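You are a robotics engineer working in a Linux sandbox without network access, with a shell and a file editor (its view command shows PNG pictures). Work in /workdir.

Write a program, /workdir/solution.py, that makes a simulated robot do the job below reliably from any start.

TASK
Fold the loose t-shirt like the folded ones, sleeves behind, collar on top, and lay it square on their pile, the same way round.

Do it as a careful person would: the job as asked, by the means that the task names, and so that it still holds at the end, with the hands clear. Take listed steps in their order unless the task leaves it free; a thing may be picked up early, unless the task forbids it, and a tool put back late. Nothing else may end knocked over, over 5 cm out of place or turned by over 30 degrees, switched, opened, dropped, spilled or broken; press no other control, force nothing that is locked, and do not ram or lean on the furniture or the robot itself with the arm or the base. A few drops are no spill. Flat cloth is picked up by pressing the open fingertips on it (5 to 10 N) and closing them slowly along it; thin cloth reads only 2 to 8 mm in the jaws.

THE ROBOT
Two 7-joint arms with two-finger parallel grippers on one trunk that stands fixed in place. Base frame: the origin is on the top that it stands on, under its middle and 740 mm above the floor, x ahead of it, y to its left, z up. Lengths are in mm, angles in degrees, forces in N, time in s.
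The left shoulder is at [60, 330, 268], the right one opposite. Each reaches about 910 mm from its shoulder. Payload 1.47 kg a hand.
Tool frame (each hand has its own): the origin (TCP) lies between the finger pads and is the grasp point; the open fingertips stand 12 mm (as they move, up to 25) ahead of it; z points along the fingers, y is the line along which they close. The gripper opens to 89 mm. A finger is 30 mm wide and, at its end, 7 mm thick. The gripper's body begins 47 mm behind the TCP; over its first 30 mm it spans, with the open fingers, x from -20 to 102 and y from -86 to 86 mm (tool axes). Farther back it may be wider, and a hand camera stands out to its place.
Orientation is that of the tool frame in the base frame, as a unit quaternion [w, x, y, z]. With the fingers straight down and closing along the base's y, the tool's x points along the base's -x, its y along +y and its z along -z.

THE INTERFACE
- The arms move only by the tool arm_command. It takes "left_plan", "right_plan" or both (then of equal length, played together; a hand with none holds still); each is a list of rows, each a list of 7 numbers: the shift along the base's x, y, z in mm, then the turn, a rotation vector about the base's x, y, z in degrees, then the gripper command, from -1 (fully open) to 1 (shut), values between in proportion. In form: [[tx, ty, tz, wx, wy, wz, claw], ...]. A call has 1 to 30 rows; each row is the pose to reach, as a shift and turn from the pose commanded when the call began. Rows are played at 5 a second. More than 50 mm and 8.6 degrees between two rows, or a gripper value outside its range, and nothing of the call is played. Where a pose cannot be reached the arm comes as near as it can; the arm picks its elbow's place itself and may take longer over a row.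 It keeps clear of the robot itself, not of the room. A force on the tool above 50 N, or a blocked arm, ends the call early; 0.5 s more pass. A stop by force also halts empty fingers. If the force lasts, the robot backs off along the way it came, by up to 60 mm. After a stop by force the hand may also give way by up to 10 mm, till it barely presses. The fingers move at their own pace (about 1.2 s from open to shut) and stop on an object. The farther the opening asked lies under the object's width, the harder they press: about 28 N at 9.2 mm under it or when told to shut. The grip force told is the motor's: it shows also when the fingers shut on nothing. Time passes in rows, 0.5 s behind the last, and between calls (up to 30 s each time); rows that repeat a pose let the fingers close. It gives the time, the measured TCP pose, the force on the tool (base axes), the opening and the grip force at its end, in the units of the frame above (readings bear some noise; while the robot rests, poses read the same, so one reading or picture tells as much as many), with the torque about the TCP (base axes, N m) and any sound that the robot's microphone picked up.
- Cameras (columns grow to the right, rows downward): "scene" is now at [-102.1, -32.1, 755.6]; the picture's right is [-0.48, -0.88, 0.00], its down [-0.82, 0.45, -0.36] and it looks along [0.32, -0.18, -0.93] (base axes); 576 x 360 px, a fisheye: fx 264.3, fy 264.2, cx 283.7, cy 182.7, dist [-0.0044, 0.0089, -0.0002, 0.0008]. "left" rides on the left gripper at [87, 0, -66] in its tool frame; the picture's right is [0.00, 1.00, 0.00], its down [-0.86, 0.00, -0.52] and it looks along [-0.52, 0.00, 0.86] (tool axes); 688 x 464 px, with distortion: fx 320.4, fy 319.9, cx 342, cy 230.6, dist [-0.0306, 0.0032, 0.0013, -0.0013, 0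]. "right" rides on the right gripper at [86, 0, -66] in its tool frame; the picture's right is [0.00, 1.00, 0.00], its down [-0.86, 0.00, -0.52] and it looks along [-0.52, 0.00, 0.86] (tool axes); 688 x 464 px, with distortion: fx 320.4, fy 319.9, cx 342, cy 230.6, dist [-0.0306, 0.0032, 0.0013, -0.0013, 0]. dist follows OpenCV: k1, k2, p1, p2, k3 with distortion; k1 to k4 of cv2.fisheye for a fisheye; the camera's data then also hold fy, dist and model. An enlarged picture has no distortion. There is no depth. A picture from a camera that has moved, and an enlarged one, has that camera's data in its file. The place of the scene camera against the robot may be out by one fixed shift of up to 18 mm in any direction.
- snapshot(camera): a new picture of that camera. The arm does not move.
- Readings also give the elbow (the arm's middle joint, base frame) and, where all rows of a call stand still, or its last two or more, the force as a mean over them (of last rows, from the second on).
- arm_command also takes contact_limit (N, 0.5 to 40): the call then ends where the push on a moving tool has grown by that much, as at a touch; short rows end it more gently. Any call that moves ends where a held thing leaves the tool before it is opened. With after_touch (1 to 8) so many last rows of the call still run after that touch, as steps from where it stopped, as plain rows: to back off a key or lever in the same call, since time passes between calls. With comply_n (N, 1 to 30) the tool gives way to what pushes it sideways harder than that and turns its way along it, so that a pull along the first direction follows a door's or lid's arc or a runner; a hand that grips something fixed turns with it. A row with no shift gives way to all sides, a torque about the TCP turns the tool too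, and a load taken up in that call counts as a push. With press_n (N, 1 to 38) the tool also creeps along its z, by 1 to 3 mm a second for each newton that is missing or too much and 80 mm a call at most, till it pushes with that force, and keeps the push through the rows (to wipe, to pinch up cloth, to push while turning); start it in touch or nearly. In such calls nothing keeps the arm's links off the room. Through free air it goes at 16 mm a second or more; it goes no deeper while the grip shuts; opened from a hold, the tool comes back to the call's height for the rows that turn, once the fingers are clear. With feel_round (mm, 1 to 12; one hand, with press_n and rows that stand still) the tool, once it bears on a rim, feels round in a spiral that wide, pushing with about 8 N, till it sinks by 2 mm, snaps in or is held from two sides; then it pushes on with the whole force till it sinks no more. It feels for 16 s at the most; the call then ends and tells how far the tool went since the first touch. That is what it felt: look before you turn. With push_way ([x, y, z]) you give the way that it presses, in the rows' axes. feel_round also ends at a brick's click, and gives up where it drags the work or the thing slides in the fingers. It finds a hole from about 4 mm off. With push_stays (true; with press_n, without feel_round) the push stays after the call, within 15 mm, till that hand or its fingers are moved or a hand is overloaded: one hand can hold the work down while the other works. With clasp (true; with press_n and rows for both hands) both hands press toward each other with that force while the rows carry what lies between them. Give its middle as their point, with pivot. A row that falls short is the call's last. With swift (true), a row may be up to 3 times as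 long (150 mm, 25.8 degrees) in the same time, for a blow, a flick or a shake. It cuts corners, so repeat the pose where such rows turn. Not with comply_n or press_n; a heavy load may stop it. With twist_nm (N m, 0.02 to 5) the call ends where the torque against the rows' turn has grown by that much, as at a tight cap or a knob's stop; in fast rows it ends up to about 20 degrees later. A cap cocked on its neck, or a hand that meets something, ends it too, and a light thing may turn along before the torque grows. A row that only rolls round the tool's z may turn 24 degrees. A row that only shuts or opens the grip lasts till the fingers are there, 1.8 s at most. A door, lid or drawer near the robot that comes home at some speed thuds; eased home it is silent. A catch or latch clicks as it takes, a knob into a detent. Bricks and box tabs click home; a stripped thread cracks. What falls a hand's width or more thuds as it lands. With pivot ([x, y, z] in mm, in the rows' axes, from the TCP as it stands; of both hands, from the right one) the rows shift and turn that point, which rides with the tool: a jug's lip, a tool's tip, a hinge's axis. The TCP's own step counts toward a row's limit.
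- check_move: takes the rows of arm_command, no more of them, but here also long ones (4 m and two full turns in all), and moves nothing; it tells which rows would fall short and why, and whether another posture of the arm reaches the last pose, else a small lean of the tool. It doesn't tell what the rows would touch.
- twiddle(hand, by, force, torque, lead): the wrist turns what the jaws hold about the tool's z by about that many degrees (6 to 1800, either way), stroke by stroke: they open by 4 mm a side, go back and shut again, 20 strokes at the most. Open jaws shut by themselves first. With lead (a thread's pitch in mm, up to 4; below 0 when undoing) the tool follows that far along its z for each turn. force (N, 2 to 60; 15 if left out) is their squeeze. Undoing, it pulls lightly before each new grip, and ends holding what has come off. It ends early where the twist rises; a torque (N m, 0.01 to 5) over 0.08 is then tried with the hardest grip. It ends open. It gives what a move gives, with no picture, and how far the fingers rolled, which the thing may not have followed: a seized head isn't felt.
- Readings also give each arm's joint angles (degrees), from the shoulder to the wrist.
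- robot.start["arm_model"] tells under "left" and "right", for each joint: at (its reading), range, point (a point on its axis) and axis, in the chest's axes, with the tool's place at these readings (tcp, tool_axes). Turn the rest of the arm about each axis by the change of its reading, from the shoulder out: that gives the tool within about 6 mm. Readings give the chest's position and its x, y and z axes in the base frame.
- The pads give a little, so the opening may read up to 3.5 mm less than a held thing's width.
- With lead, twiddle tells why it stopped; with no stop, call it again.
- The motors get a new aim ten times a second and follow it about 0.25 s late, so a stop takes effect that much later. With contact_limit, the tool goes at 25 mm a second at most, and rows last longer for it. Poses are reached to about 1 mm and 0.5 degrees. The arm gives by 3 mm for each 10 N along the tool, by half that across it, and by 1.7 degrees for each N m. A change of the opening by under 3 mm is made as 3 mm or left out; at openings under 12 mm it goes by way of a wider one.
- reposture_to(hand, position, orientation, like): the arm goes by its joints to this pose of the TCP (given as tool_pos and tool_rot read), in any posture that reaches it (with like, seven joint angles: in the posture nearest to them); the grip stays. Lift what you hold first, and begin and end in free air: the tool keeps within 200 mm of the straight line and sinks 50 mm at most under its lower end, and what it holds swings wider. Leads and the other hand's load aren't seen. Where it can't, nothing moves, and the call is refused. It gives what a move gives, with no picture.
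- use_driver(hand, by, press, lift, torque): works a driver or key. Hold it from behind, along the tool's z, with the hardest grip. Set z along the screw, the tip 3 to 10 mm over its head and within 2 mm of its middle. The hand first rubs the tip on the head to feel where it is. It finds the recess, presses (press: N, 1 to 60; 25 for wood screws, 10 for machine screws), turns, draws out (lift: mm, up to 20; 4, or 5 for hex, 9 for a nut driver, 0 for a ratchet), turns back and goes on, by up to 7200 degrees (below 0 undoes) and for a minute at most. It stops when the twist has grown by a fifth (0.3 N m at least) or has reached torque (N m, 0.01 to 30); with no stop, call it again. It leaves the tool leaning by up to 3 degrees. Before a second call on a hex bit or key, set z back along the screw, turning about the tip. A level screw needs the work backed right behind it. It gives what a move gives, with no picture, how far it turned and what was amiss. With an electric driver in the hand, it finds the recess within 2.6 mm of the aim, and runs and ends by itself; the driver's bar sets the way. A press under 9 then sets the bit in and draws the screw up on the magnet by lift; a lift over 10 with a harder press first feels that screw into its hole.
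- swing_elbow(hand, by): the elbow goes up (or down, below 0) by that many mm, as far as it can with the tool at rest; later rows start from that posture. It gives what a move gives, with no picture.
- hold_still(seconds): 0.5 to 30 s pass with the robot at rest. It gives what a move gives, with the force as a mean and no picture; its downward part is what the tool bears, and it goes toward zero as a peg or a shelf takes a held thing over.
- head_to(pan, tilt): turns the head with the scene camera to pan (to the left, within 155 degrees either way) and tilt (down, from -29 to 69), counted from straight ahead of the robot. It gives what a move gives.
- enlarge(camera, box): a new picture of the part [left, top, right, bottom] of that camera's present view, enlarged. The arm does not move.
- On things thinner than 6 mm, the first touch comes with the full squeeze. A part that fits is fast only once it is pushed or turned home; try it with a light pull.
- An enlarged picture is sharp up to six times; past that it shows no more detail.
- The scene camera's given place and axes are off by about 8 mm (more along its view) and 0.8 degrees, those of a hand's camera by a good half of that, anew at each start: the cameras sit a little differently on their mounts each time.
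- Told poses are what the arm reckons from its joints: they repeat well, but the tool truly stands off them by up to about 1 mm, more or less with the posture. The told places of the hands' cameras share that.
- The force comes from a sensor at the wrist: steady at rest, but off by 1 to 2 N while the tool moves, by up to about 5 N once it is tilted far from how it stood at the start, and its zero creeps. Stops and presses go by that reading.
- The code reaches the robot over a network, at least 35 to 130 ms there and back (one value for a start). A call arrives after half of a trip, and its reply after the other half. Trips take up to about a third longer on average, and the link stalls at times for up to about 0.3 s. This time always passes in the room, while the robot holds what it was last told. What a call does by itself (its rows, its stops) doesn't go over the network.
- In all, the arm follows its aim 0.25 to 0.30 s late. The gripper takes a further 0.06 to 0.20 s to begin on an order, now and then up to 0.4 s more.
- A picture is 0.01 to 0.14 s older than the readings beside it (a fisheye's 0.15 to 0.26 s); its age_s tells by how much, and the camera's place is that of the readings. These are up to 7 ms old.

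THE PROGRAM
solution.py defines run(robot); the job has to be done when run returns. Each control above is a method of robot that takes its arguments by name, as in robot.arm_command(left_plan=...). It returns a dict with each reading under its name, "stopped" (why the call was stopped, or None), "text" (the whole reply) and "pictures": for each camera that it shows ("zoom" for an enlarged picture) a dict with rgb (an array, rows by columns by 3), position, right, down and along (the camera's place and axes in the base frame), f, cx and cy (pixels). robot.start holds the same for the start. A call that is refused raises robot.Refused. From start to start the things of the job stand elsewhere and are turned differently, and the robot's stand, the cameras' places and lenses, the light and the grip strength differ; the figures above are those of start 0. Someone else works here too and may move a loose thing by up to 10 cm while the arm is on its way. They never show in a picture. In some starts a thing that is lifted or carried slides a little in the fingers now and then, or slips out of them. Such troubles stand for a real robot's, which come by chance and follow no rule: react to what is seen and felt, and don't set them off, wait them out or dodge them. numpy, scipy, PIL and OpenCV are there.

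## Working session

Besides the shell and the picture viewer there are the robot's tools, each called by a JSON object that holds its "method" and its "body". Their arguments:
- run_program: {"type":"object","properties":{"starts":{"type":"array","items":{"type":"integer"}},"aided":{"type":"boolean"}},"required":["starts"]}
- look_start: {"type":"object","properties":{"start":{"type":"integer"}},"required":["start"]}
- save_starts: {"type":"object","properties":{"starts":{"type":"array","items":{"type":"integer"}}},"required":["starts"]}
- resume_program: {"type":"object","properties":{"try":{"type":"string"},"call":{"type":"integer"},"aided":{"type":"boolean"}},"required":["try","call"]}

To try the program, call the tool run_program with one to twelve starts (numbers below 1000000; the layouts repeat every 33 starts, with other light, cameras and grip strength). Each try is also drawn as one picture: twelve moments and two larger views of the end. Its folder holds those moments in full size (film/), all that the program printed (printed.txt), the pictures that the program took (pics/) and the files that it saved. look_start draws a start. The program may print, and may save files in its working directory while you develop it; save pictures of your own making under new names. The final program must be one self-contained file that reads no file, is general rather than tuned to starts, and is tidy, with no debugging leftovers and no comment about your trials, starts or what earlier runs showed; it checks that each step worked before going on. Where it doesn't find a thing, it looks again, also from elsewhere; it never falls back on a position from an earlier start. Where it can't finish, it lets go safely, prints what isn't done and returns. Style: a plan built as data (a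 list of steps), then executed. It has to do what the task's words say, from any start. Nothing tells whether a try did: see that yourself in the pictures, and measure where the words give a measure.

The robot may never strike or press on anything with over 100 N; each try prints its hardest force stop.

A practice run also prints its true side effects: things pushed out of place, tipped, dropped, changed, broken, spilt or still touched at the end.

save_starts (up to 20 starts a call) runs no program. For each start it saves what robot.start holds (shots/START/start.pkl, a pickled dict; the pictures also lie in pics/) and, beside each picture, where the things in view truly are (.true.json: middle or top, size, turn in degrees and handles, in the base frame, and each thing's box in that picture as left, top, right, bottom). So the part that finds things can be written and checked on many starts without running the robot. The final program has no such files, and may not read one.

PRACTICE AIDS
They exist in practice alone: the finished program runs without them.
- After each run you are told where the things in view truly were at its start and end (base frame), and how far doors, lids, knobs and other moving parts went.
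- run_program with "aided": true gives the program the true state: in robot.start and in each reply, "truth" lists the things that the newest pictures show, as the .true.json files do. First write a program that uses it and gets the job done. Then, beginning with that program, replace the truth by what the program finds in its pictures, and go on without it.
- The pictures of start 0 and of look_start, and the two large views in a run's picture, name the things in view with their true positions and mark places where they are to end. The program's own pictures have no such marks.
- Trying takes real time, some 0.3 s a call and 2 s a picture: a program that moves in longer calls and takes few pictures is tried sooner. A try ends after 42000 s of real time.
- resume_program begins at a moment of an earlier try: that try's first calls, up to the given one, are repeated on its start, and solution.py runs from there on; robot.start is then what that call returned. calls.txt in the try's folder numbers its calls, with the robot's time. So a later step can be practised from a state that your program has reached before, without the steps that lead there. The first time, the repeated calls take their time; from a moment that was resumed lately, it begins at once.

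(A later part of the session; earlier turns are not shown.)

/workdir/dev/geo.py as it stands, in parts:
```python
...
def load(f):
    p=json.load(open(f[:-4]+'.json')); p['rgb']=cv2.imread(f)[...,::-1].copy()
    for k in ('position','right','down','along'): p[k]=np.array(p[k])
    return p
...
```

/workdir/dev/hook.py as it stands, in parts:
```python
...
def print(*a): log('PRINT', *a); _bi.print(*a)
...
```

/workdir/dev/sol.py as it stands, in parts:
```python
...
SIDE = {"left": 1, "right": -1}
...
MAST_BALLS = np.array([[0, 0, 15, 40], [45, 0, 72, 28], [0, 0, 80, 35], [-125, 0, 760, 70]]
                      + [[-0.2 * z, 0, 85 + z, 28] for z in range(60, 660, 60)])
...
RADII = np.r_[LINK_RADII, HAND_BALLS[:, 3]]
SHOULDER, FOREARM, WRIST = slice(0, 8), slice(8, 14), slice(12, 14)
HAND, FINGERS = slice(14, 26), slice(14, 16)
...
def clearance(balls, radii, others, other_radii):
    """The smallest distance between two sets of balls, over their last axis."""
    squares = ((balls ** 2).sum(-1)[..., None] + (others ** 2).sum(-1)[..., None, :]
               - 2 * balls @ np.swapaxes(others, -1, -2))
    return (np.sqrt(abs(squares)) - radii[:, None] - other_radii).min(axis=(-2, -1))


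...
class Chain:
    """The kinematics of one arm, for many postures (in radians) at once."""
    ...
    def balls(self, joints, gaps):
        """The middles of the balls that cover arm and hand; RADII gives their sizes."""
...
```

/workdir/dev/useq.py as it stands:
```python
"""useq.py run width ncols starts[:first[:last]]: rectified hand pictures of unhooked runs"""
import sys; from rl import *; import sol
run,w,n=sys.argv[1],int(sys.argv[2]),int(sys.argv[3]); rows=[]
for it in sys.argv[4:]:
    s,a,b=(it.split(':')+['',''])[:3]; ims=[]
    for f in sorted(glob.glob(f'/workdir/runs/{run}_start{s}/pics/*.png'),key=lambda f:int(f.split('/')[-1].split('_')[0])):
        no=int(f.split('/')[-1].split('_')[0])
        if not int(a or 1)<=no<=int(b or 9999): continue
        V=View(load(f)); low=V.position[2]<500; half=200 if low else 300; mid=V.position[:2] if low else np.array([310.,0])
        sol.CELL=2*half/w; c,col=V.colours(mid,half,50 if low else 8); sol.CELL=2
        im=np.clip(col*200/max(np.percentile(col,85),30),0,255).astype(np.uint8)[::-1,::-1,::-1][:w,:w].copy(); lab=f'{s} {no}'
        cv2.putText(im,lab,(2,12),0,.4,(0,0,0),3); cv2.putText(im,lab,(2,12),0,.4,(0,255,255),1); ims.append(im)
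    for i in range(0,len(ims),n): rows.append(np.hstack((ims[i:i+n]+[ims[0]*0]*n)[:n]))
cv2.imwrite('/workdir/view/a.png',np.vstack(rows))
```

```bash
cd /workdir/dev; cp -r ../src src032; cp ../solution.py solution032.py; python3 uin.py 032; cp ../view/a.png ../view/b.png; sed -n '100,$p' ../runs/032_start410/calls.txt | awk '{printf "%s:%s:%s%s ", $1,$2,substr($4,1,1),(NF>4?"!"$5$6$7$8$9$10$11$12:"")} END {print ""}'; python3 useq.py 032 200 9 410:90
```

```text
032_397 154 pile 171 packet 172x219 c-4 | box 179x224 turn 0 full 235 dist 6 ptp -4 out 3 LRCF [2, -6, 0, 3, 6] print [4, -16, 1] r1.8
032_399 163 pile -172 packet 176x219 c-2 | box 191x224 turn 1 full 234 dist 10 ptp 15 out 6 LRCF [5, 10, 0, 5, 4] print [3, -22, 4] r2.1
032_400 163 pile 176 packet 183x224 c-4 | box 184x228 turn -1 full 236 dist 5 ptp 2 out 4 LRCF [-1, 4, 1, 3, 5] print [-5, -11, 3] r2.5
032_401 170 pile -3 packet 176x231 c9 | box 181x235 turn 1 full 246 dist 11 ptp 4 out 8 LRCF [3, 1, 6, 11, 10] print [-2, -23, 3] r3.7
032_402 164 pile -180 packet 180x230 c-7 | box 187x235 turn -1 full 244 dist 13 ptp 12 out 8 LRCF [4, 7, 3, 8, 13] print [1, -11, 2] r2.2
032_405 172 pile 172 packet 174x215 c-6 | box 189x221 turn -3 full 231 dist 6 ptp 6 out 4 LRCF [0, 6, -2, -3, 4] print [-7, -13, -1] r2.2
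032_407 163 pile -172 packet 178x223 c-6 | box 189x225 turn -0 full 234 dist 6 ptp 11 out 7 LRCF [5, 6, 1, 3, 3] print [-3, -11, 3] r2.5
032_409 168 pile 171 packet 173x227 c-3 | box 189x233 turn -1 full 243 dist 10 ptp 11 out 7 LRCF [4, 7, 5, 9, 10] print [6, -12, 4] r2.2
100:217.8:r 101:219.5:r 102:221.2:a 103:221.3:s 104:224.4:r 105:228.1:r 106:230.4:a 107:231.5:a 108:234.2:a 109:235.1:a 110:236.0:a 111:236.9:a 112:239.8:a 113:246.3:a 114:249.7:r 115:251.9:r 116:253.8:a 117:254.0:s 118:255.8:a 119:256.7:a 120:259.8:r 121:262.7:r 122:263.8:a 123:266.5:a 124:267.4:a 125:268.3:a 126:274.0:a 127:280.9:a 128:286.8:a 129:288.6:r 130:291.3:r 131:291.5:s 132:294.6:r 133:296.8:r 134:299.1:a 135:300.2:a 136:303.0:a 137:303.9:a 138:304.8:a 139:305.7:a 140:307.6:a 141:308.5:a 142:310.2:a 143:311.9:a 144:314.2:r 145:316.8:r 146:318.5:a 147:318.6:s 148:321.8:r 149:324.2:r 150:325.9:a 151:327.1:a 152:329.8:a 153:330.8:a 154:331.6:a 155:332.6:a 156:335.1:a 157:337.8:a 158:341.2:a 159:347.9:a 160:350.0:r 161:353.1:r 162:355.0:a 163:355.1:s 164:357.8:r 165:360.1:r 166:361.8:a 167:362.9:a 168:365.6:a 169:366.5:a 170:367.4:a 171:370.5:a 172:373.8:a 173:376.9:a 174:383.4:a 175:385.6:r 176:388.7:r 177:390.6:a 178:390.8:s 179:393.4:r 180:396.5:r 181:397.9:a 182:399.0:a 183:401.7:a 184:402.6:a 185:403.5:a 186:406.0:a 187:410.0:a 188:414.0:a 189:420.3:a 190:422.5:r 191:425.4:r 192:427.1:a 193:427.2:s 194:430.3:r 195:433.6:r 196:435.8:r 197:437.3:a 198:438.4:a 199:441.1:a 200:442.0:a 201:447.7:a 202:450.8:a 203:452.6:a 204:464.8:a 205:466.1:a 206:469.2:r 207:471.2:r 208:472.9:a 209:473.1:s 210:476.0:r 211:478.1:r 212:479.4:a 213:480.6:a 214:483.3:a 215:484.2:a 216:485.1:a 217:487.6:a 218:495.2:a 219:501.3:a 220:505.0:r 221:507.7:r 222:507.9:s 223:511.4:r 224:513.6:r 225:516.1:a 226:517.2:a 227:520.0:a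 228:520.8:a 229:521.7:a 230:524.2:a 231:526.7:a 232:529.8:a 233:535.9:a 234:538.0:r 235:541.1:r 236:542.8:a 237:542.9:s 238:545.6:r 239:548.0:r 240:549.5:a 241:550.6:a 242:553.4:a 243:559.0:a 244:562.1:a 245:564.4:a 246:571.9:a 247:573.2:a 248:576.0:r 249:578.2:r 250:579.9:a 251:580.0:s 252:583.1:r 253:584.9:r 254:586.8:r 255:588.1:a 256:589.0:a 257:591.0:r 258:593.5:r 259:593.6:s 260:597.0:r 261:599.6:r 262:601.6:r 263:602.5:a 264:603.6:a 265:606.2:r 266:608.5:r 267:608.6:s 268:612.4:r 269:615.0:r 270:617.4:a 271:619.3:a 272:622.1:a 273:623.0:a 274:624.7:a 275:628.6:a 276:631.2:a 277:638.6:a 278:640.8:a 279:642.7:r 280:647.3:r 281:649.0:a 282:649.2:s 283:652.5:r 284:654.2:r 285:655.7:a 286:656.8:a 287:659.6:a 288:660.5:a 289:663.2:a 290:666.9:a 291:668.2:a 292:675.9:a 293:677.2:a 294:680.1:r 295:682.2:r 296:683.9:a 297:684.0:s 298:686.8:r 299:690.0:r 300:691.5:a 301:692.6:a 302:695.4:a 303:696.3:a 304:702.0:a 305:705.7:a 306:707.0:a 307:714.5:a 308:715.9:a 309:718.1:r 310:720.2:r 311:721.9:a 312:722.2:s 313:729.0:r 314:732.4:r 315:735.0:a 316:736.3:a 317:739.0:a 318:739.9:a 319:740.8:a 320:743.6:a 321:747.0:a 322:748.3:a 323:755.8:a 324:757.1:a 325:759.0:r 326:761.0:r 327:762.7:a 328:762.9:s 329:766.6:r 330:769.1:r 331:772.1:r 332:774.4:a 333:775.5:a 334:778.3:a 335:779.2:a 336:781.9:a 337:785.4:a 338:786.8:a 339:795.2:a 340:796.5:a 341:799.2:r 342:801.3:r 343:803.0:a 344:803.1:s 345:806.6:r 346:808.8:r 347:810.6:a 348:811.7:a 349:814.4:a 350:815.4:a 351:816.3:a 352:819.0:a 353:821.7:a 354:824.4:a 355:830.5:a 356:832.6:r 357:834.4:r 358:836.2:a 359:836.3:s 360:839.1:r 361:841.5:r 362:843.3:a 363:844.4:a 364:847.1:a 365:848.0:a 366:850.8:a 367:853.6:a 368:855.1:a 369:867.2:a 370:868.5:a 371:871.3:r 372:873.6:r 373:875.5:a 374:875.7:s 375:877.7:r 376:880.7:r 377:883.4:a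 378:884.7:a 379:887.5:a 380:888.4:a 381:890.7:a 382:895.6:a 383:898.5:r 384:900.3:r 385:902.0:a 386:902.1:s 387:904.5:r 388:907.1:r 389:908.8:a 390:909.9:a 391:912.7:a 392:913.6:a 393:916.1:a 394:921.4:a 395:923.5:r 396:925.2:r 397:926.9:a 398:927.0:s 399:929.4:r 400:932.2:r 401:933.8:a 402:934.9:a 403:937.6:a 404:938.6:a 405:939.6:a 406:940.5:a 407:946.2:a 408:952.5:a 409:955.7:r 410:958.0:r 411:959.9:a 412:960.1:s 413:962.0:r 414:962.2:s 415:973.8:r 416:976.6:r 417:978.1:a 418:979.2:a 419:981.8:a 420:982.8:a 421:983.7:a 422:986.8:a 423:993.5:a 424:1001.3:a 425:1004.5:r 426:1006.5:r 427:1008.3:a 428:1008.4:s 429:1008.7:s 430:1012.1:r 431:1013.4:a 432:1016.3:a 433:1021.5:a 434:1024.6:r 435:1024.8:s 436:1027.1:r 437:1028.6:a 438:1031.6:a 439:1034.7:a 440:1037.0:r 441:1037.2:s 442:1038.9:r Traceback (most recent call last):
  File "/workdir/dev/uin.py", line 39, in <module>
    a,b=P.local(S.points); sa,_=B.local(S.points); fl=[b[(a*s>40)].min() for s in (1,-1)]
        ^^^^^^^
AttributeError: 'NoneType' object has no attribute 'local'
```

View /workdir/view/a.png

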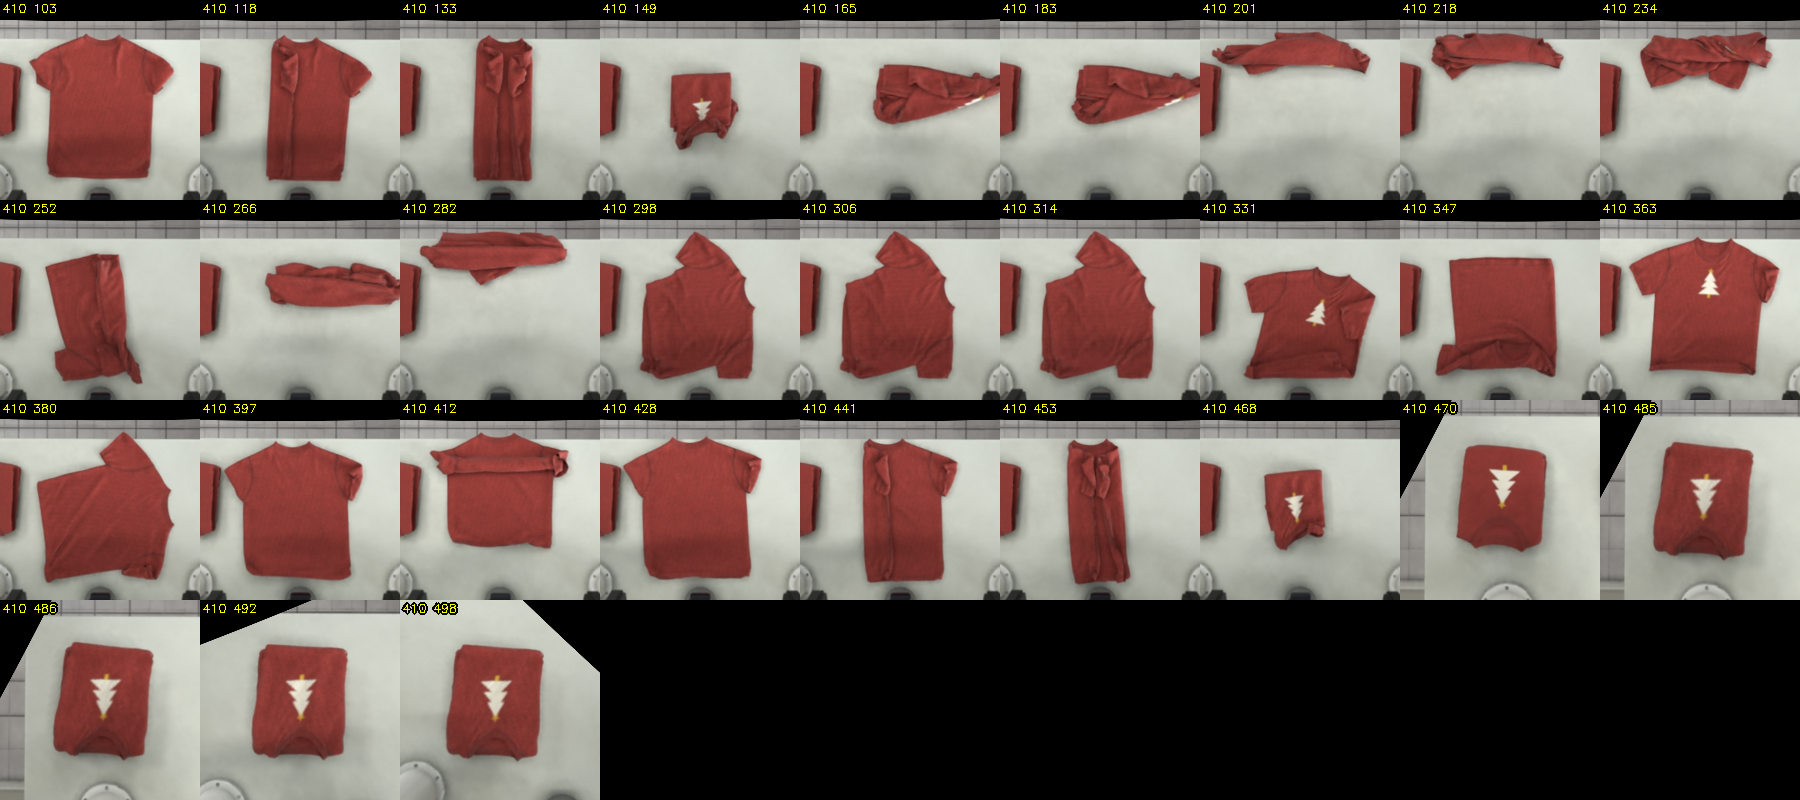

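View /workdir/view/b.png

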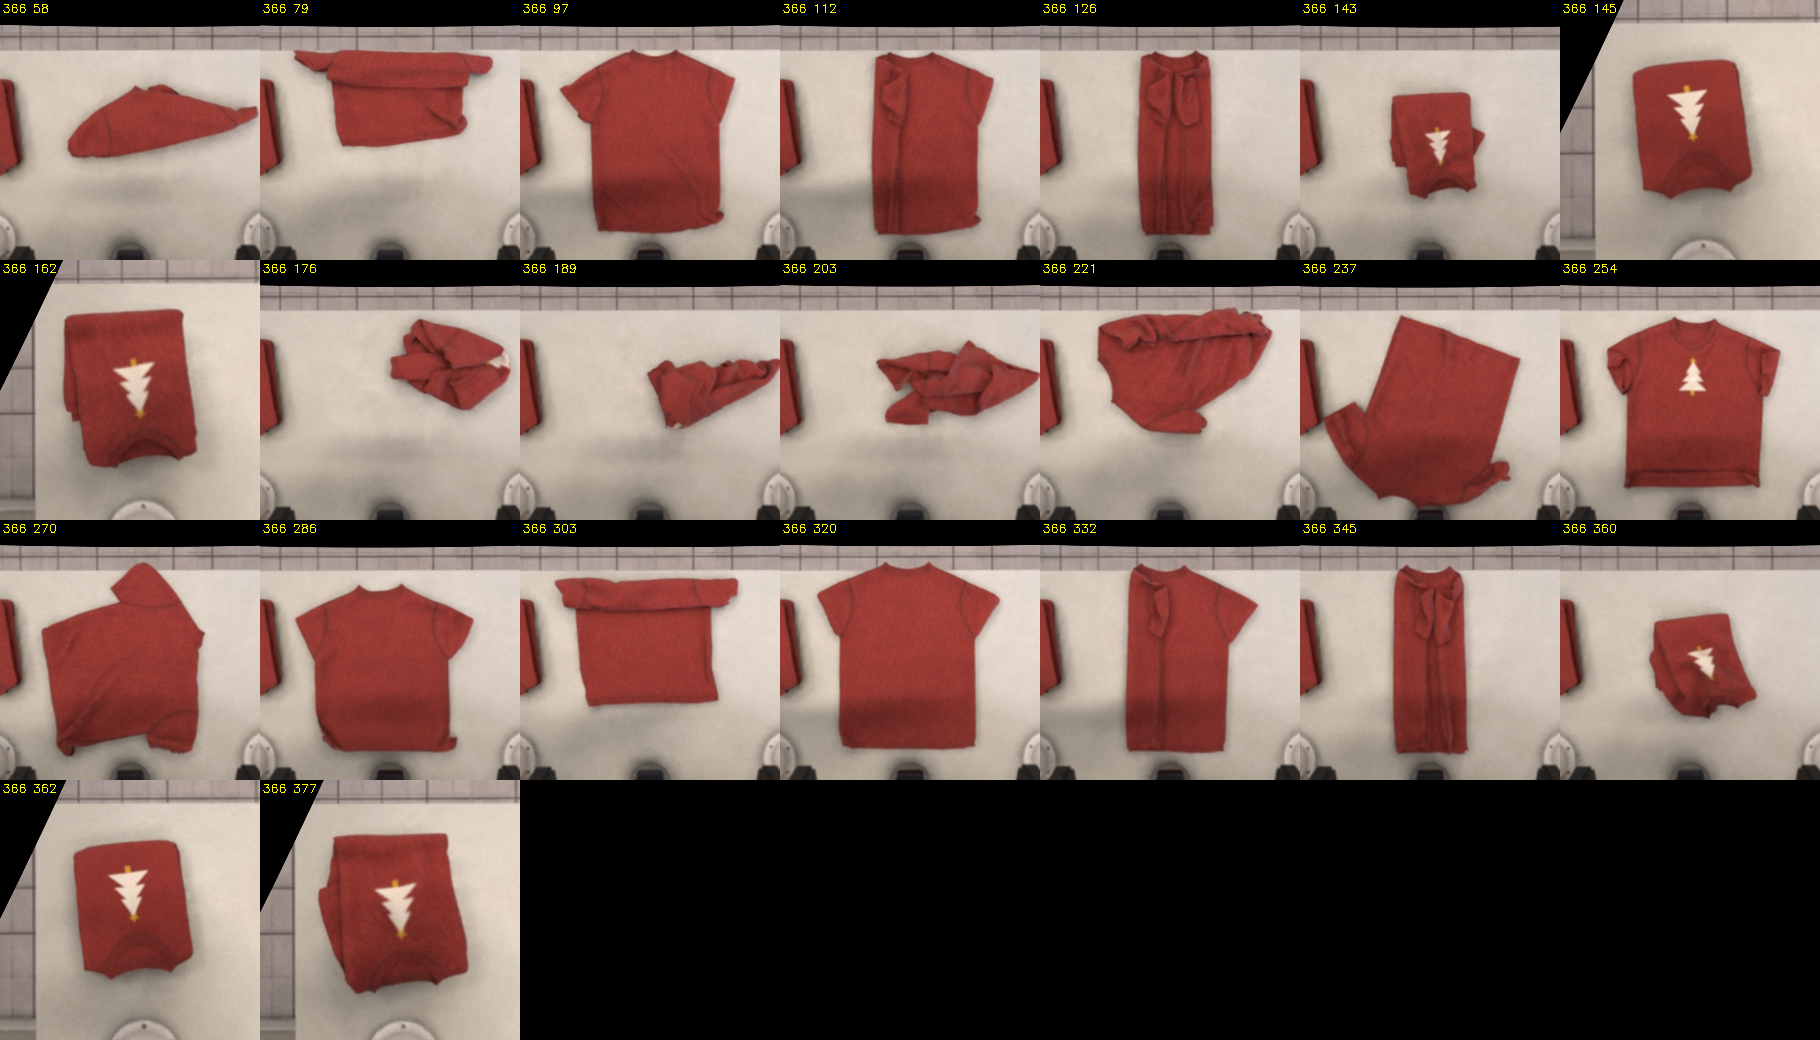

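```bash
cd /workdir/dev; cat > tr.py <<'EOF'
import sys,pickle; from rl import *
st=pickle.load(open('/workdir/shots/0/start.pkl','rb')); C={h[0]:Chain(h,st) for h in SIDE}; R=[]
for d in sorted(sum((glob.glob(f'/workdir/runs/{r}_start*') for r in sys.argv[1:]),[])):
    q={}; g={}; t=0; plan=''; gap=False
    for l in open(d+'/log.txt'):
        if l.startswith(' plan'): plan=' '.join(l.split()[1:3]); gap=True
        if 'REFUSED' in l: print(d[14:],l[:150].strip())
        m=re.match(r'  #(\d+) (\w+) r\d+ t([\d.]+)',l)
        if not m: continue
        for h,gg,qq in re.findall(r'([lr])\[[-\d,]+\] F\[.*?\] g([\d.]+) q(\[.*?\])',l):
            n=np.radians(eval(qq)); o='lr'[h=='l']
            if m[2]=='repo' and h in q and o in q:
                J=q[h]+np.linspace(0,1,41)[:,None]*(n-q[h]); B=C[h].balls(J,[float(gg)]*41); O=C[o].balls(q[o][None],[g[o]])
                c=clearance(B,RADII,O,RADII); own=np.minimum(clearance(B,RADII,MAST_BALLS[:,:3],MAST_BALLS[:,3]),clearance(B[:,HAND],RADII[HAND],B[:,SHOULDER],RADII[SHOULDER]))
                R.append((c.min(),c[::5].min(),min(c[0],c[-1]),own.min(),min(own[0],own[-1]),B[:,FINGERS,2].min(),np.degrees(abs(n-q[h]).max()),float(m[3])-t,gap,d[14:],m[1],plan,'DQ' in l,'STOP' in l))
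            q[h]=n; g[h]=float(gg)
        t=float(m[3]); gap=False
A=np.array([r[:9] for r in R],float); print(len(R),[(k,int((A[:,0]<k).sum())) for k in (0,15,25,40,60)],[(k,int((A[:,3]<k).sum())) for k in (-20,0,10,20)])
for r in sorted(R)[:22]: print(np.round(r[:8],1),*r[8:])
print()
for r in sorted(R,key=lambda r:r[3])[:14]: print(np.round(r[:8],1),*r[8:])
print('DQ',[r[9:11] for r in R if r[12]])
n=A[A[:,8]==0]
for lo in range(0,360,30):
    s=n[(n[:,6]>=lo)&(n[:,6]<lo+30)]
    if len(s): print(lo,len(s),np.percentile(s[:,7],[0,50,90,100]))
EOF
python3 tr.py 020 021 022 023 026 028 031
```

```text
020_start10 #101 reposture_to REFUSED it found no way there; nothing moved
020_start7 #11 reposture_to REFUSED it found no way there; nothing moved
020_start7 #24 reposture_to REFUSED it found no way there; nothing moved
021_start106 #17 reposture_to REFUSED it found no way there; nothing moved
022_start141 #8 reposture_to REFUSED it found no way there; nothing moved
022_start141 #9 reposture_to REFUSED it found no way there; nothing moved
022_start141 #10 reposture_to REFUSED it found no way there; nothing moved
022_start141 #11 reposture_to REFUSED it found no way there; nothing moved
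022_start141 #13 reposture_to REFUSED it found no way there; nothing moved
022_start141 #14 reposture_to REFUSED it found no way there; nothing moved
022_start141 #15 reposture_to REFUSED it found no way there; nothing moved
022_start141 #17 reposture_to REFUSED it found no way there; nothing moved
022_start141 #18 reposture_to REFUSED it found no way there; nothing moved
022_start141 #19 reposture_to REFUSED it found no way there; nothing moved
022_start141 #20 reposture_to REFUSED it found no way there; nothing moved
022_start141 #21 reposture_to REFUSED it found no way there; nothing moved
022_start141 #22 reposture_to REFUSED it found no way there; nothing moved
022_start141 #23 reposture_to REFUSED it found no way there; nothing moved
022_start141 #24 reposture_to REFUSED it found no way there; nothing moved
022_start141 #25 reposture_to REFUSED it found no way there; nothing moved
022_start142 #253 reposture_to REFUSED it found no way there; nothing moved
028_start277 #8 reposture_to REFUSED it found no way there; nothing moved
028_start277 #9 reposture_to REFUSED it found no way there; nothing moved
028_start277 #10 reposture_to REFUSED it found no way there; nothing moved
028_start277 #11 reposture_to REFUSED it found no way there; nothing moved
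028_start277 #12 reposture_to REFUSED it found no way there; nothing moved
028_start277 #14 reposture_to REFUSED it found no way there; nothing moved
028_start277 #15 reposture_to REFUSED it found no way there; nothing moved
028_start277 #17 reposture_to REFUSED it found no way there; nothing moved
028_start277 #18 reposture_to REFUSED it found no way there; nothing moved
028_start277 #19 reposture_to REFUSED it found no way there; nothing moved
028_start277 #20 reposture_to REFUSED it found no way there; nothing moved
028_start277 #21 reposture_to REFUSED it found no way there; nothing moved
028_start277 #22 reposture_to REFUSED it found no way there; nothing moved
028_start277 #23 reposture_to REFUSED it found no way there; nothing moved
028_start277 #24 reposture_to REFUSED it found no way there; nothing moved
028_start277 #25 reposture_to REFUSED it found no way there; nothing moved
028_start277 #26 reposture_to REFUSED it found no way there; nothing moved
028_start277 #27 reposture_to REFUSED it found no way there; nothing moved
028_start277 #28 reposture_to REFUSED it found no way there; nothing moved
028_start277 #29 reposture_to REFUSED it found no way there; nothing moved
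028_start277 #30 reposture_to REFUSED it found no way there; nothing moved
028_start277 #31 reposture_to REFUSED it found no way there; nothing moved
028_start277 #32 reposture_to REFUSED it found no way there; nothing moved
028_start277 #33 reposture_to REFUSED it found no way there; nothing moved
028_start277 #34 reposture_to REFUSED it found no way there; nothing moved
028_start277 #35 reposture_to REFUSED it found no way there; nothing moved
028_start277 #36 reposture_to REFUSED it found no way there; nothing moved
028_start277 #37 reposture_to REFUSED it found no way there; nothing moved
028_start277 #38 reposture_to REFUSED it found no way there; nothing moved
028_start277 #39 reposture_to REFUSED it found no way there; nothing moved
028_start277 #40 reposture_to REFUSED it found no way there; nothing moved
028_start277 #41 reposture_to REFUSED it found no way there; nothing moved
028_start277 #42 reposture_to REFUSED it found no way there; nothing moved
028_start277 #43 reposture_to REFUSED it found no way there; nothing moved
028_start277 #44 reposture_to REFUSED it found no way there; nothing moved
028_start277 #45 reposture_to REFUSED it found no way there; nothing moved
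028_start277 #46 reposture_to REFUSED it found no way there; nothing moved
028_start277 #47 reposture_to REFUSED it found no way there; nothing moved
028_start277 #48 reposture_to REFUSED it found no way there; nothing moved
028_start277 #49 reposture_to REFUSED it found no way there; nothing moved
028_start279 #8 reposture_to REFUSED it found no way there; nothing moved
028_start279 #9 reposture_to REFUSED it found no way there; nothing moved
028_start279 #10 reposture_to REFUSED it found no way there; nothing moved
028_start279 #11 reposture_to REFUSED it found no way there; nothing moved
028_start279 #13 reposture_to REFUSED it found no way there; nothing moved
028_start279 #14 reposture_to REFUSED it found no way there; nothing moved
028_start279 #15 reposture_to REFUSED it found no way there; nothing moved
028_start279 #17 reposture_to REFUSED it found no way there; nothing moved
028_start279 #18 reposture_to REFUSED it found no way there; nothing moved
028_start279 #19 reposture_to REFUSED it found no way there; nothing moved
028_start279 #20 reposture_to REFUSED it found no way there; nothing moved
028_start279 #21 reposture_to REFUSED it found no way there; nothing moved
028_start279 #22 reposture_to REFUSED it found no way there; nothing moved
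028_start279 #23 reposture_to REFUSED it found no way there; nothing moved
028_start279 #24 reposture_to REFUSED it found no way there; nothing moved
028_start279 #25 reposture_to REFUSED it found no way there; nothing moved
028_start279 #26 reposture_to REFUSED it found no way there; nothing moved
028_start279 #27 reposture_to REFUSED it found no way there; nothing moved
028_start279 #28 reposture_to REFUSED it found no way there; nothing moved
028_start279 #29 reposture_to REFUSED it found no way there; nothing moved
028_start279 #30 reposture_to REFUSED it found no way there; nothing moved
028_start279 #31 reposture_to REFUSED it found no way there; nothing moved
028_start279 #32 reposture_to REFUSED it found no way there; nothing moved
028_start279 #33 reposture_to REFUSED it found no way there; nothing moved
028_start279 #34 reposture_to REFUSED it found no way there; nothing moved
028_start279 #35 reposture_to REFUSED it found no way there; nothing moved
028_start279 #36 reposture_to REFUSED it found no way there; nothing moved
028_start279 #37 reposture_to REFUSED it found no way there; nothing moved
028_start279 #38 reposture_to REFUSED it found no way there; nothing moved
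028_start279 #39 reposture_to REFUSED it found no way there; nothing moved
028_start279 #40 reposture_to REFUSED it found no way there; nothing moved
028_start279 #41 reposture_to REFUSED it found no way there; nothing moved
028_start279 #42 reposture_to REFUSED it found no way there; nothing moved
028_start279 #43 reposture_to REFUSED it found no way there; nothing moved
028_start279 #44 reposture_to REFUSED it found no way there; nothing moved
028_start279 #45 reposture_to REFUSED it found no way there; nothing moved
028_start279 #46 reposture_to REFUSED it found no way there; nothing moved
028_start279 #47 reposture_to REFUSED it found no way there; nothing moved
028_start279 #48 reposture_to REFUSED it found no way there; nothing moved
028_start279 #49 reposture_to REFUSED it found no way there; nothing moved
031_start337 #17 reposture_to REFUSED it found no way there; nothing moved
5871 [(0, 13), (15, 28), (25, 90), (40, 323), (60, 776)] [(-20, 0), (0, 5), (10, 10), (20, 42)]
[-28.2 -28.2  36.7 115.1 115.1 105.3 116.    3.6] False 022_start142 282 order park False False
[-16.   -3.3  68.6 103.7 103.7 148.6  86.    2.9] False 022_start154 220 order park True False
[-12.1  -4.8 151.9  37.4  37.4 148.8 126.    3.2] False 026_start207 222 order park False False
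[ -8.9   5.1  63.1 149.9 149.9 145.4  68.    3. ] False 022_start154 205 order park False False
[ -7.3  -7.3  54.   80.5  80.5 149.4  60.    2.7] False 022_start141 325 order park False False
[ -6.5  -4.4  52.6  73.5  73.5 149.4  60.    2.7] False 022_start141 233 order park False False
[ -6.4  -2.1  90.6 109.4 109.4 133.5 119.    3.3] False 028_start294 191 order park False False
[ -4.9  -3.4  35.9 112.8 112.8 147.5 134.    3.5] False 022_start142 393 order park False False
[ -4.8  -4.8  57.   69.8  69.8 152.1  58.    2.7] False 022_start141 435 order park False False
[ -4.7  -0.7  49.7  90.3  90.3 146.3  94.    2.8] False 022_start154 430 order park False False
[ -4.3  -4.3  42.7  77.8  77.8 148.3  61.    1.9] False 022_start141 356 order park True False
[ -0.9  -0.9  34.5 115.4 115.4 144.  136.    3.6] False 022_start142 365 order park False False
[ -0.6   2.1  57.6  71.8  71.8 142.4  60.    2.7] False 022_start141 264 order park False False
[  0.8   0.8  55.1  79.7  79.7 149.4  60.    2.7] False 022_start141 294 order park False False
[  0.9   0.9  37.6 112.3 112.3 147.5 134.    3.5] False 022_start142 338 order park False False
[  1.5   1.5  33.7 121.5 121.5 149.8 136.    3.6] False 022_start142 310 order park False False
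[  6.    7.3  52.7  93.3  93.3 147.9  61.    2.7] False 022_start141 387 order park False False
[  6.2   7.7  58.5 106.9 106.9 145.4  54.    2. ] False 022_start142 125 order park False False
[  6.4   6.4  55.1  86.7  86.7 149.5  60.    2.1] False 022_start141 419 order park False False
[  8.8  14.9 131.   85.3  85.3 143.  127.    3.3] False 023_start182 381 _run_code spread False False
[  8.9   9.9  55.   72.7  72.7 151.   59.    1.9] False 022_start141 202 order park True False
[  9.6  15.2 102.   76.7  76.7 160.8  72.    2.2] True 031_start337 97 shape look False False

[217.2 217.9 222.2 -17.6  58.5 206.   83.    3.5] True 020_start7 12 calibrate look False False
[218.6 218.6 222.2 -13.7  52.8 206.   87.    2.6] True 020_start7 14 calibrate look False False
[ 55.1  55.4  62.4 -11.6  54.3 203.8  88.    3. ] True 021_start106 20 calibrate look False False
[ 50.2  50.2  55.7  -6.5  64.6 199.6  86.    2.8] True 031_start337 20 calibrate look False False
[202.3 202.3 234.4  -3.8  12.1 203.   97.    2.8] True 026_start207 10 calibrate look False False
[277.5 277.5 277.5   3.    8.2 234.  115.    3.1] True 022_start141 34 look_at_pile look False False
[229.7 230.  240.3   7.3  12.1 203.   42.    1.7] True 026_start207 8 calibrate look False False
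[256.1 256.7 277.5   8.2   8.2 221.7 137.    3.8] True 022_start141 36 shape look False False
[166.1 166.1 166.1   8.2   8.2 231.7 134.    3.6] True 023_start174 22 look_at_pile look False False
[166.1 166.1 166.1   8.2   8.2 220.8 137.    4. ] True 023_start174 24 shape look False False
[205.2 205.4 239.9  10.2  25.2 204.5  91.    2.7] True 020_start15 16 calibrate look False False
[266.7 266.7 284.2  11.2  11.3 189.1  43.    1.9] True 023_start184 255 fetch_pile slide False False
[288.8 288.8 288.8  11.3  11.3 128.7 165.    4.4] True 023_start184 253 look_at_pile look False False
[169.8 169.8 169.8  11.3  11.3 233.8 135.    3.6] True 021_start112 16 look_at_pile look False False
DQ [('020_start10', '126'), ('020_start11', '18'), ('020_start11', '56'), ('020_start11', '70'), ('020_start15', '22'), ('020_start2', '82'), ('020_start22', '102'), ('020_start27', '54'), ('020_start28', '73'), ('020_start28', '87'), ('020_start28', '117'), ('020_start28', '129'), ('020_start28', '141'), ('020_start28', '165'), ('020_start28', '178'), ('020_start30', '22'), ('020_start30', '49'), ('020_start30', '63'), ('020_start30', '76'), ('020_start30', '104'), ('020_start30', '116'), ('020_start4', '18'), ('020_start4', '57'), ('020_start4', '70'), ('020_start7', '131'), ('020_start9', '18'), ('020_start9', '52'), ('020_start9', '110'), ('021_start102', '120'), ('021_start104', '87'), ('021_start105', '70'), ('021_start105', '95'), ('021_start106', '83'), ('021_start107', '113'), ('021_start112', '14'), ('021_start112', '43'), ('021_start112', '57'), ('021_start112', '72'), ('021_start112', '84'), ('021_start112', '121'), ('021_start117', '18'), ('021_start117', '54'), ('021_start117', '69'), ('021_start117', '83'), ('021_start117', '94'), ('021_start120', '15'), ('021_start122', '86'), ('021_start122',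 '97'), ('021_start128', '54'), ('021_start128', '84'), ('021_start128', '119'), ('021_start129', '16'), ('021_start129', '43'), ('021_start129', '57'), ('021_start129', '71'), ('021_start129', '123'), ('021_start129', '132'), ('021_start99', '55'), ('021_start99', '85'), ('021_start99', '121'), ('021_start99', '126'), ('022_start134', '74'), ('022_start134', '164'), ('022_start134', '224'), ('022_start134', '284'), ('022_start134', '374'), ('022_start134', '404'), ('022_start134', '434'), ('022_start137', '90'), ('022_start141', '73'), ('022_start141', '145'), ('022_start141', '159'), ('022_start141', '173'), ('022_start141', '202'), ('022_start141', '309'), ('022_start141', '356'), ('022_start141', '371'), ('022_start142', '182'), ('022_start142', '254'), ('022_start143', '59'), ('022_start143', '105'), ('022_start143', '161'), ('022_start143', '204'), ('022_start143', '232'), ('022_start143', '235'), ('022_start143', '275'), ('022_start144', '12'), ('022_start144', '14'), ('022_start144', '44'), ('022_start144', '110'), ('022_start144', '126'), ('022_start144', '153'), ('022_start144', '188'), ('022_start144', '259'), ('022_start144', '309'), ('022_start144', '359'), ('022_start144', '375'), ('022_start144', '390'), ('022_start144', '405'), ('022_start146', '148'), ('022_start146', '152'), ('022_start146', '163'), ('022_start146', '196'), ('022_start146', '256'), ('022_start146', '286'), ('022_start146', '316'), ('022_start146', '378'), ('022_start146', '438'), ('022_start146', '469'), ('022_start148', '18'), ('022_start148', '23'), ('022_start148', '90'), ('022_start148', '176'), ('022_start148', '238'), ('022_start148', '296'), ('022_start148', '335'), ('022_start149', '104'), ('022_start149', '218'), ('022_start149', '233'), ('022_start149', '260'), ('022_start151',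 '20'), ('022_start151', '98'), ('022_start151', '273'), ('022_start151', '303'), ('022_start151', '333'), ('022_start151', '363'), ('022_start151', '423'), ('022_start152', '14'), ('022_start152', '44'), ('022_start152', '75'), ('022_start152', '192'), ('022_start152', '250'), ('022_start152', '293'), ('022_start152', '327'), ('022_start152', '357'), ('022_start154', '79'), ('022_start154', '220'), ('022_start154', '248'), ('022_start154', '276'), ('022_start154', '304'), ('022_start154', '332'), ('022_start154', '360'), ('022_start154', '458'), ('023_start167', '157'), ('023_start167', '300'), ('023_start167', '328'), ('023_start167', '336'), ('023_start170', '90'), ('023_start174', '18'), ('023_start174', '91'), ('023_start174', '134'), ('023_start174', '172'), ('023_start174', '187'), ('023_start175', '94'), ('023_start175', '133'), ('023_start175', '285'), ('023_start176', '18'), ('023_start176', '58'), ('023_start176', '90'), ('023_start176', '105'), ('023_start176', '131'), ('023_start176', '172'), ('023_start176', '214'), ('023_start176', '257'), ('023_start176', '272'), ('023_start176', '286'), ('023_start176', '317'), ('023_start176', '359'), ('023_start177', '84'), ('023_start177', '111'), ('023_start177', '201'), ('023_start177', '219'), ('023_start177', '288'), ('023_start177', '326'), ('023_start177', '341'), ('023_start179', '186'), ('023_start181', '23'), ('023_start181', '90'), ('023_start181', '105'), ('023_start181', '162'), ('023_start181', '189'), ('023_start181', '201'), ('023_start181', '255'), ('023_start181', '285'), ('023_start181', '316'), ('023_start181', '355'), ('023_start182', '103'), ('023_start182', '198'), ('023_start182', '278'), ('023_start182', '306'), ('023_start184', '14'), ('023_start184', '75'), ('023_start184', '87'), ('023_start184',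 '226'), ('023_start184', '279'), ('023_start184', '293'), ('023_start185', '54'), ('023_start185', '84'), ('023_start185', '213'), ('023_start185', '256'), ('023_start185', '287'), ('023_start185', '302'), ('023_start185', '334'), ('023_start187', '108'), ('023_start187', '120'), ('023_start187', '267'), ('023_start187', '337'), ('026_start199', '18'), ('026_start199', '88'), ('026_start199', '116'), ('026_start202', '61'), ('026_start202', '89'), ('026_start202', '129'), ('026_start203', '92'), ('026_start203', '218'), ('026_start203', '247'), ('026_start203', '305'), ('026_start203', '318'), ('026_start207', '14'), ('026_start207', '72'), ('026_start207', '152'), ('026_start207', '202'), ('026_start207', '217'), ('026_start207', '265'), ('026_start213', '18'), ('026_start213', '67'), ('026_start213', '83'), ('026_start213', '109'), ('026_start222', '12'), ('026_start222', '16'), ('026_start224', '12'), ('026_start224', '76'), ('026_start225', '57'), ('026_start225', '128'), ('026_start225', '142'), ('026_start226', '105'), ('026_start228', '47'), ('026_start228', '62'), ('026_start228', '89'), ('026_start228', '115'), ('026_start228', '142'), ('026_start228', '164'), ('026_start228', '167'), ('026_start228', '209'), ('026_start228', '239'), ('026_start228', '321'), ('026_start228', '382'), ('026_start228', '429'), ('026_start228', '497'), ('026_start229', '61'), ('026_start229', '103'), ('026_start230', '12'), ('026_start230', '100'), ('026_start230', '128'), ('028_start265', '77'), ('028_start265', '116'), ('028_start268', '18'), ('028_start268', '127'), ('028_start269', '90'), ('028_start277', '56'), ('028_start277', '103'), ('028_start277', '168'), ('028_start279', '6'), ('028_start279', '54'), ('028_start279', '108'), ('028_start279', '125'), ('028_start279', '150'),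 ('028_start282', '18'), ('028_start282', '87'), ('028_start282', '99'), ('028_start285', '90'), ('028_start286', '169'), ('028_start291', '73'), ('028_start291', '127'), ('028_start293', '12'), ('028_start293', '57'), ('028_start293', '90'), ('028_start293', '168'), ('028_start294', '16'), ('028_start294', '61'), ('028_start294', '202'), ('028_start294', '217'), ('031_start338', '125'), ('031_start342', '18'), ('031_start342', '20'), ('031_start342', '50'), ('031_start342', '65'), ('031_start342', '83'), ('031_start342', '108'), ('031_start342', '133'), ('031_start366', '74'), ('031_start366', '101'), ('031_start366', '129'), ('031_start366', '181'), ('031_start366', '196'), ('031_start366', '226'), ('031_start366', '257'), ('031_start366', '299'), ('031_start366', '326'), ('031_start368', '94'), ('031_start371', '92'), ('031_start371', '104'), ('031_start374', '18'), ('031_start374', '57'), ('031_start374', '72'), ('031_start374', '89'), ('031_start374', '138'), ('031_start374', '153'), ('031_start374', '173'), ('031_start374', '199'), ('031_start374', '213'), ('031_start374', '241'), ('031_start374', '256'), ('031_start374', '284'), ('031_start375', '18'), ('031_start375', '20'), ('031_start375', '52'), ('031_start375', '67'), ('031_start375', '109'), ('031_start375', '134'), ('031_start378', '12'), ('031_start378', '66'), ('031_start378', '109'), ('031_start383', '20'), ('031_start383', '96'), ('031_start392', '58'), ('031_start392', '130')]
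0 43 [0.9 1.2 1.4 1.5]
30 790 [1.4 1.9 2.7 2.9]
60 756 [1.9 2.2 2.9 3.4]
90 404 [2.5 3.  3.4 3.8]
120 180 [3.1 3.4 3.7 4.5]
150 19 [3.7 4.  4.3 4.7]
180 14 [4.3 4.7 4.8 4.8]
210 6 [5.  5.2 5.5 5.5]
240 1 [5.8 5.8 5.8 5.8]
```

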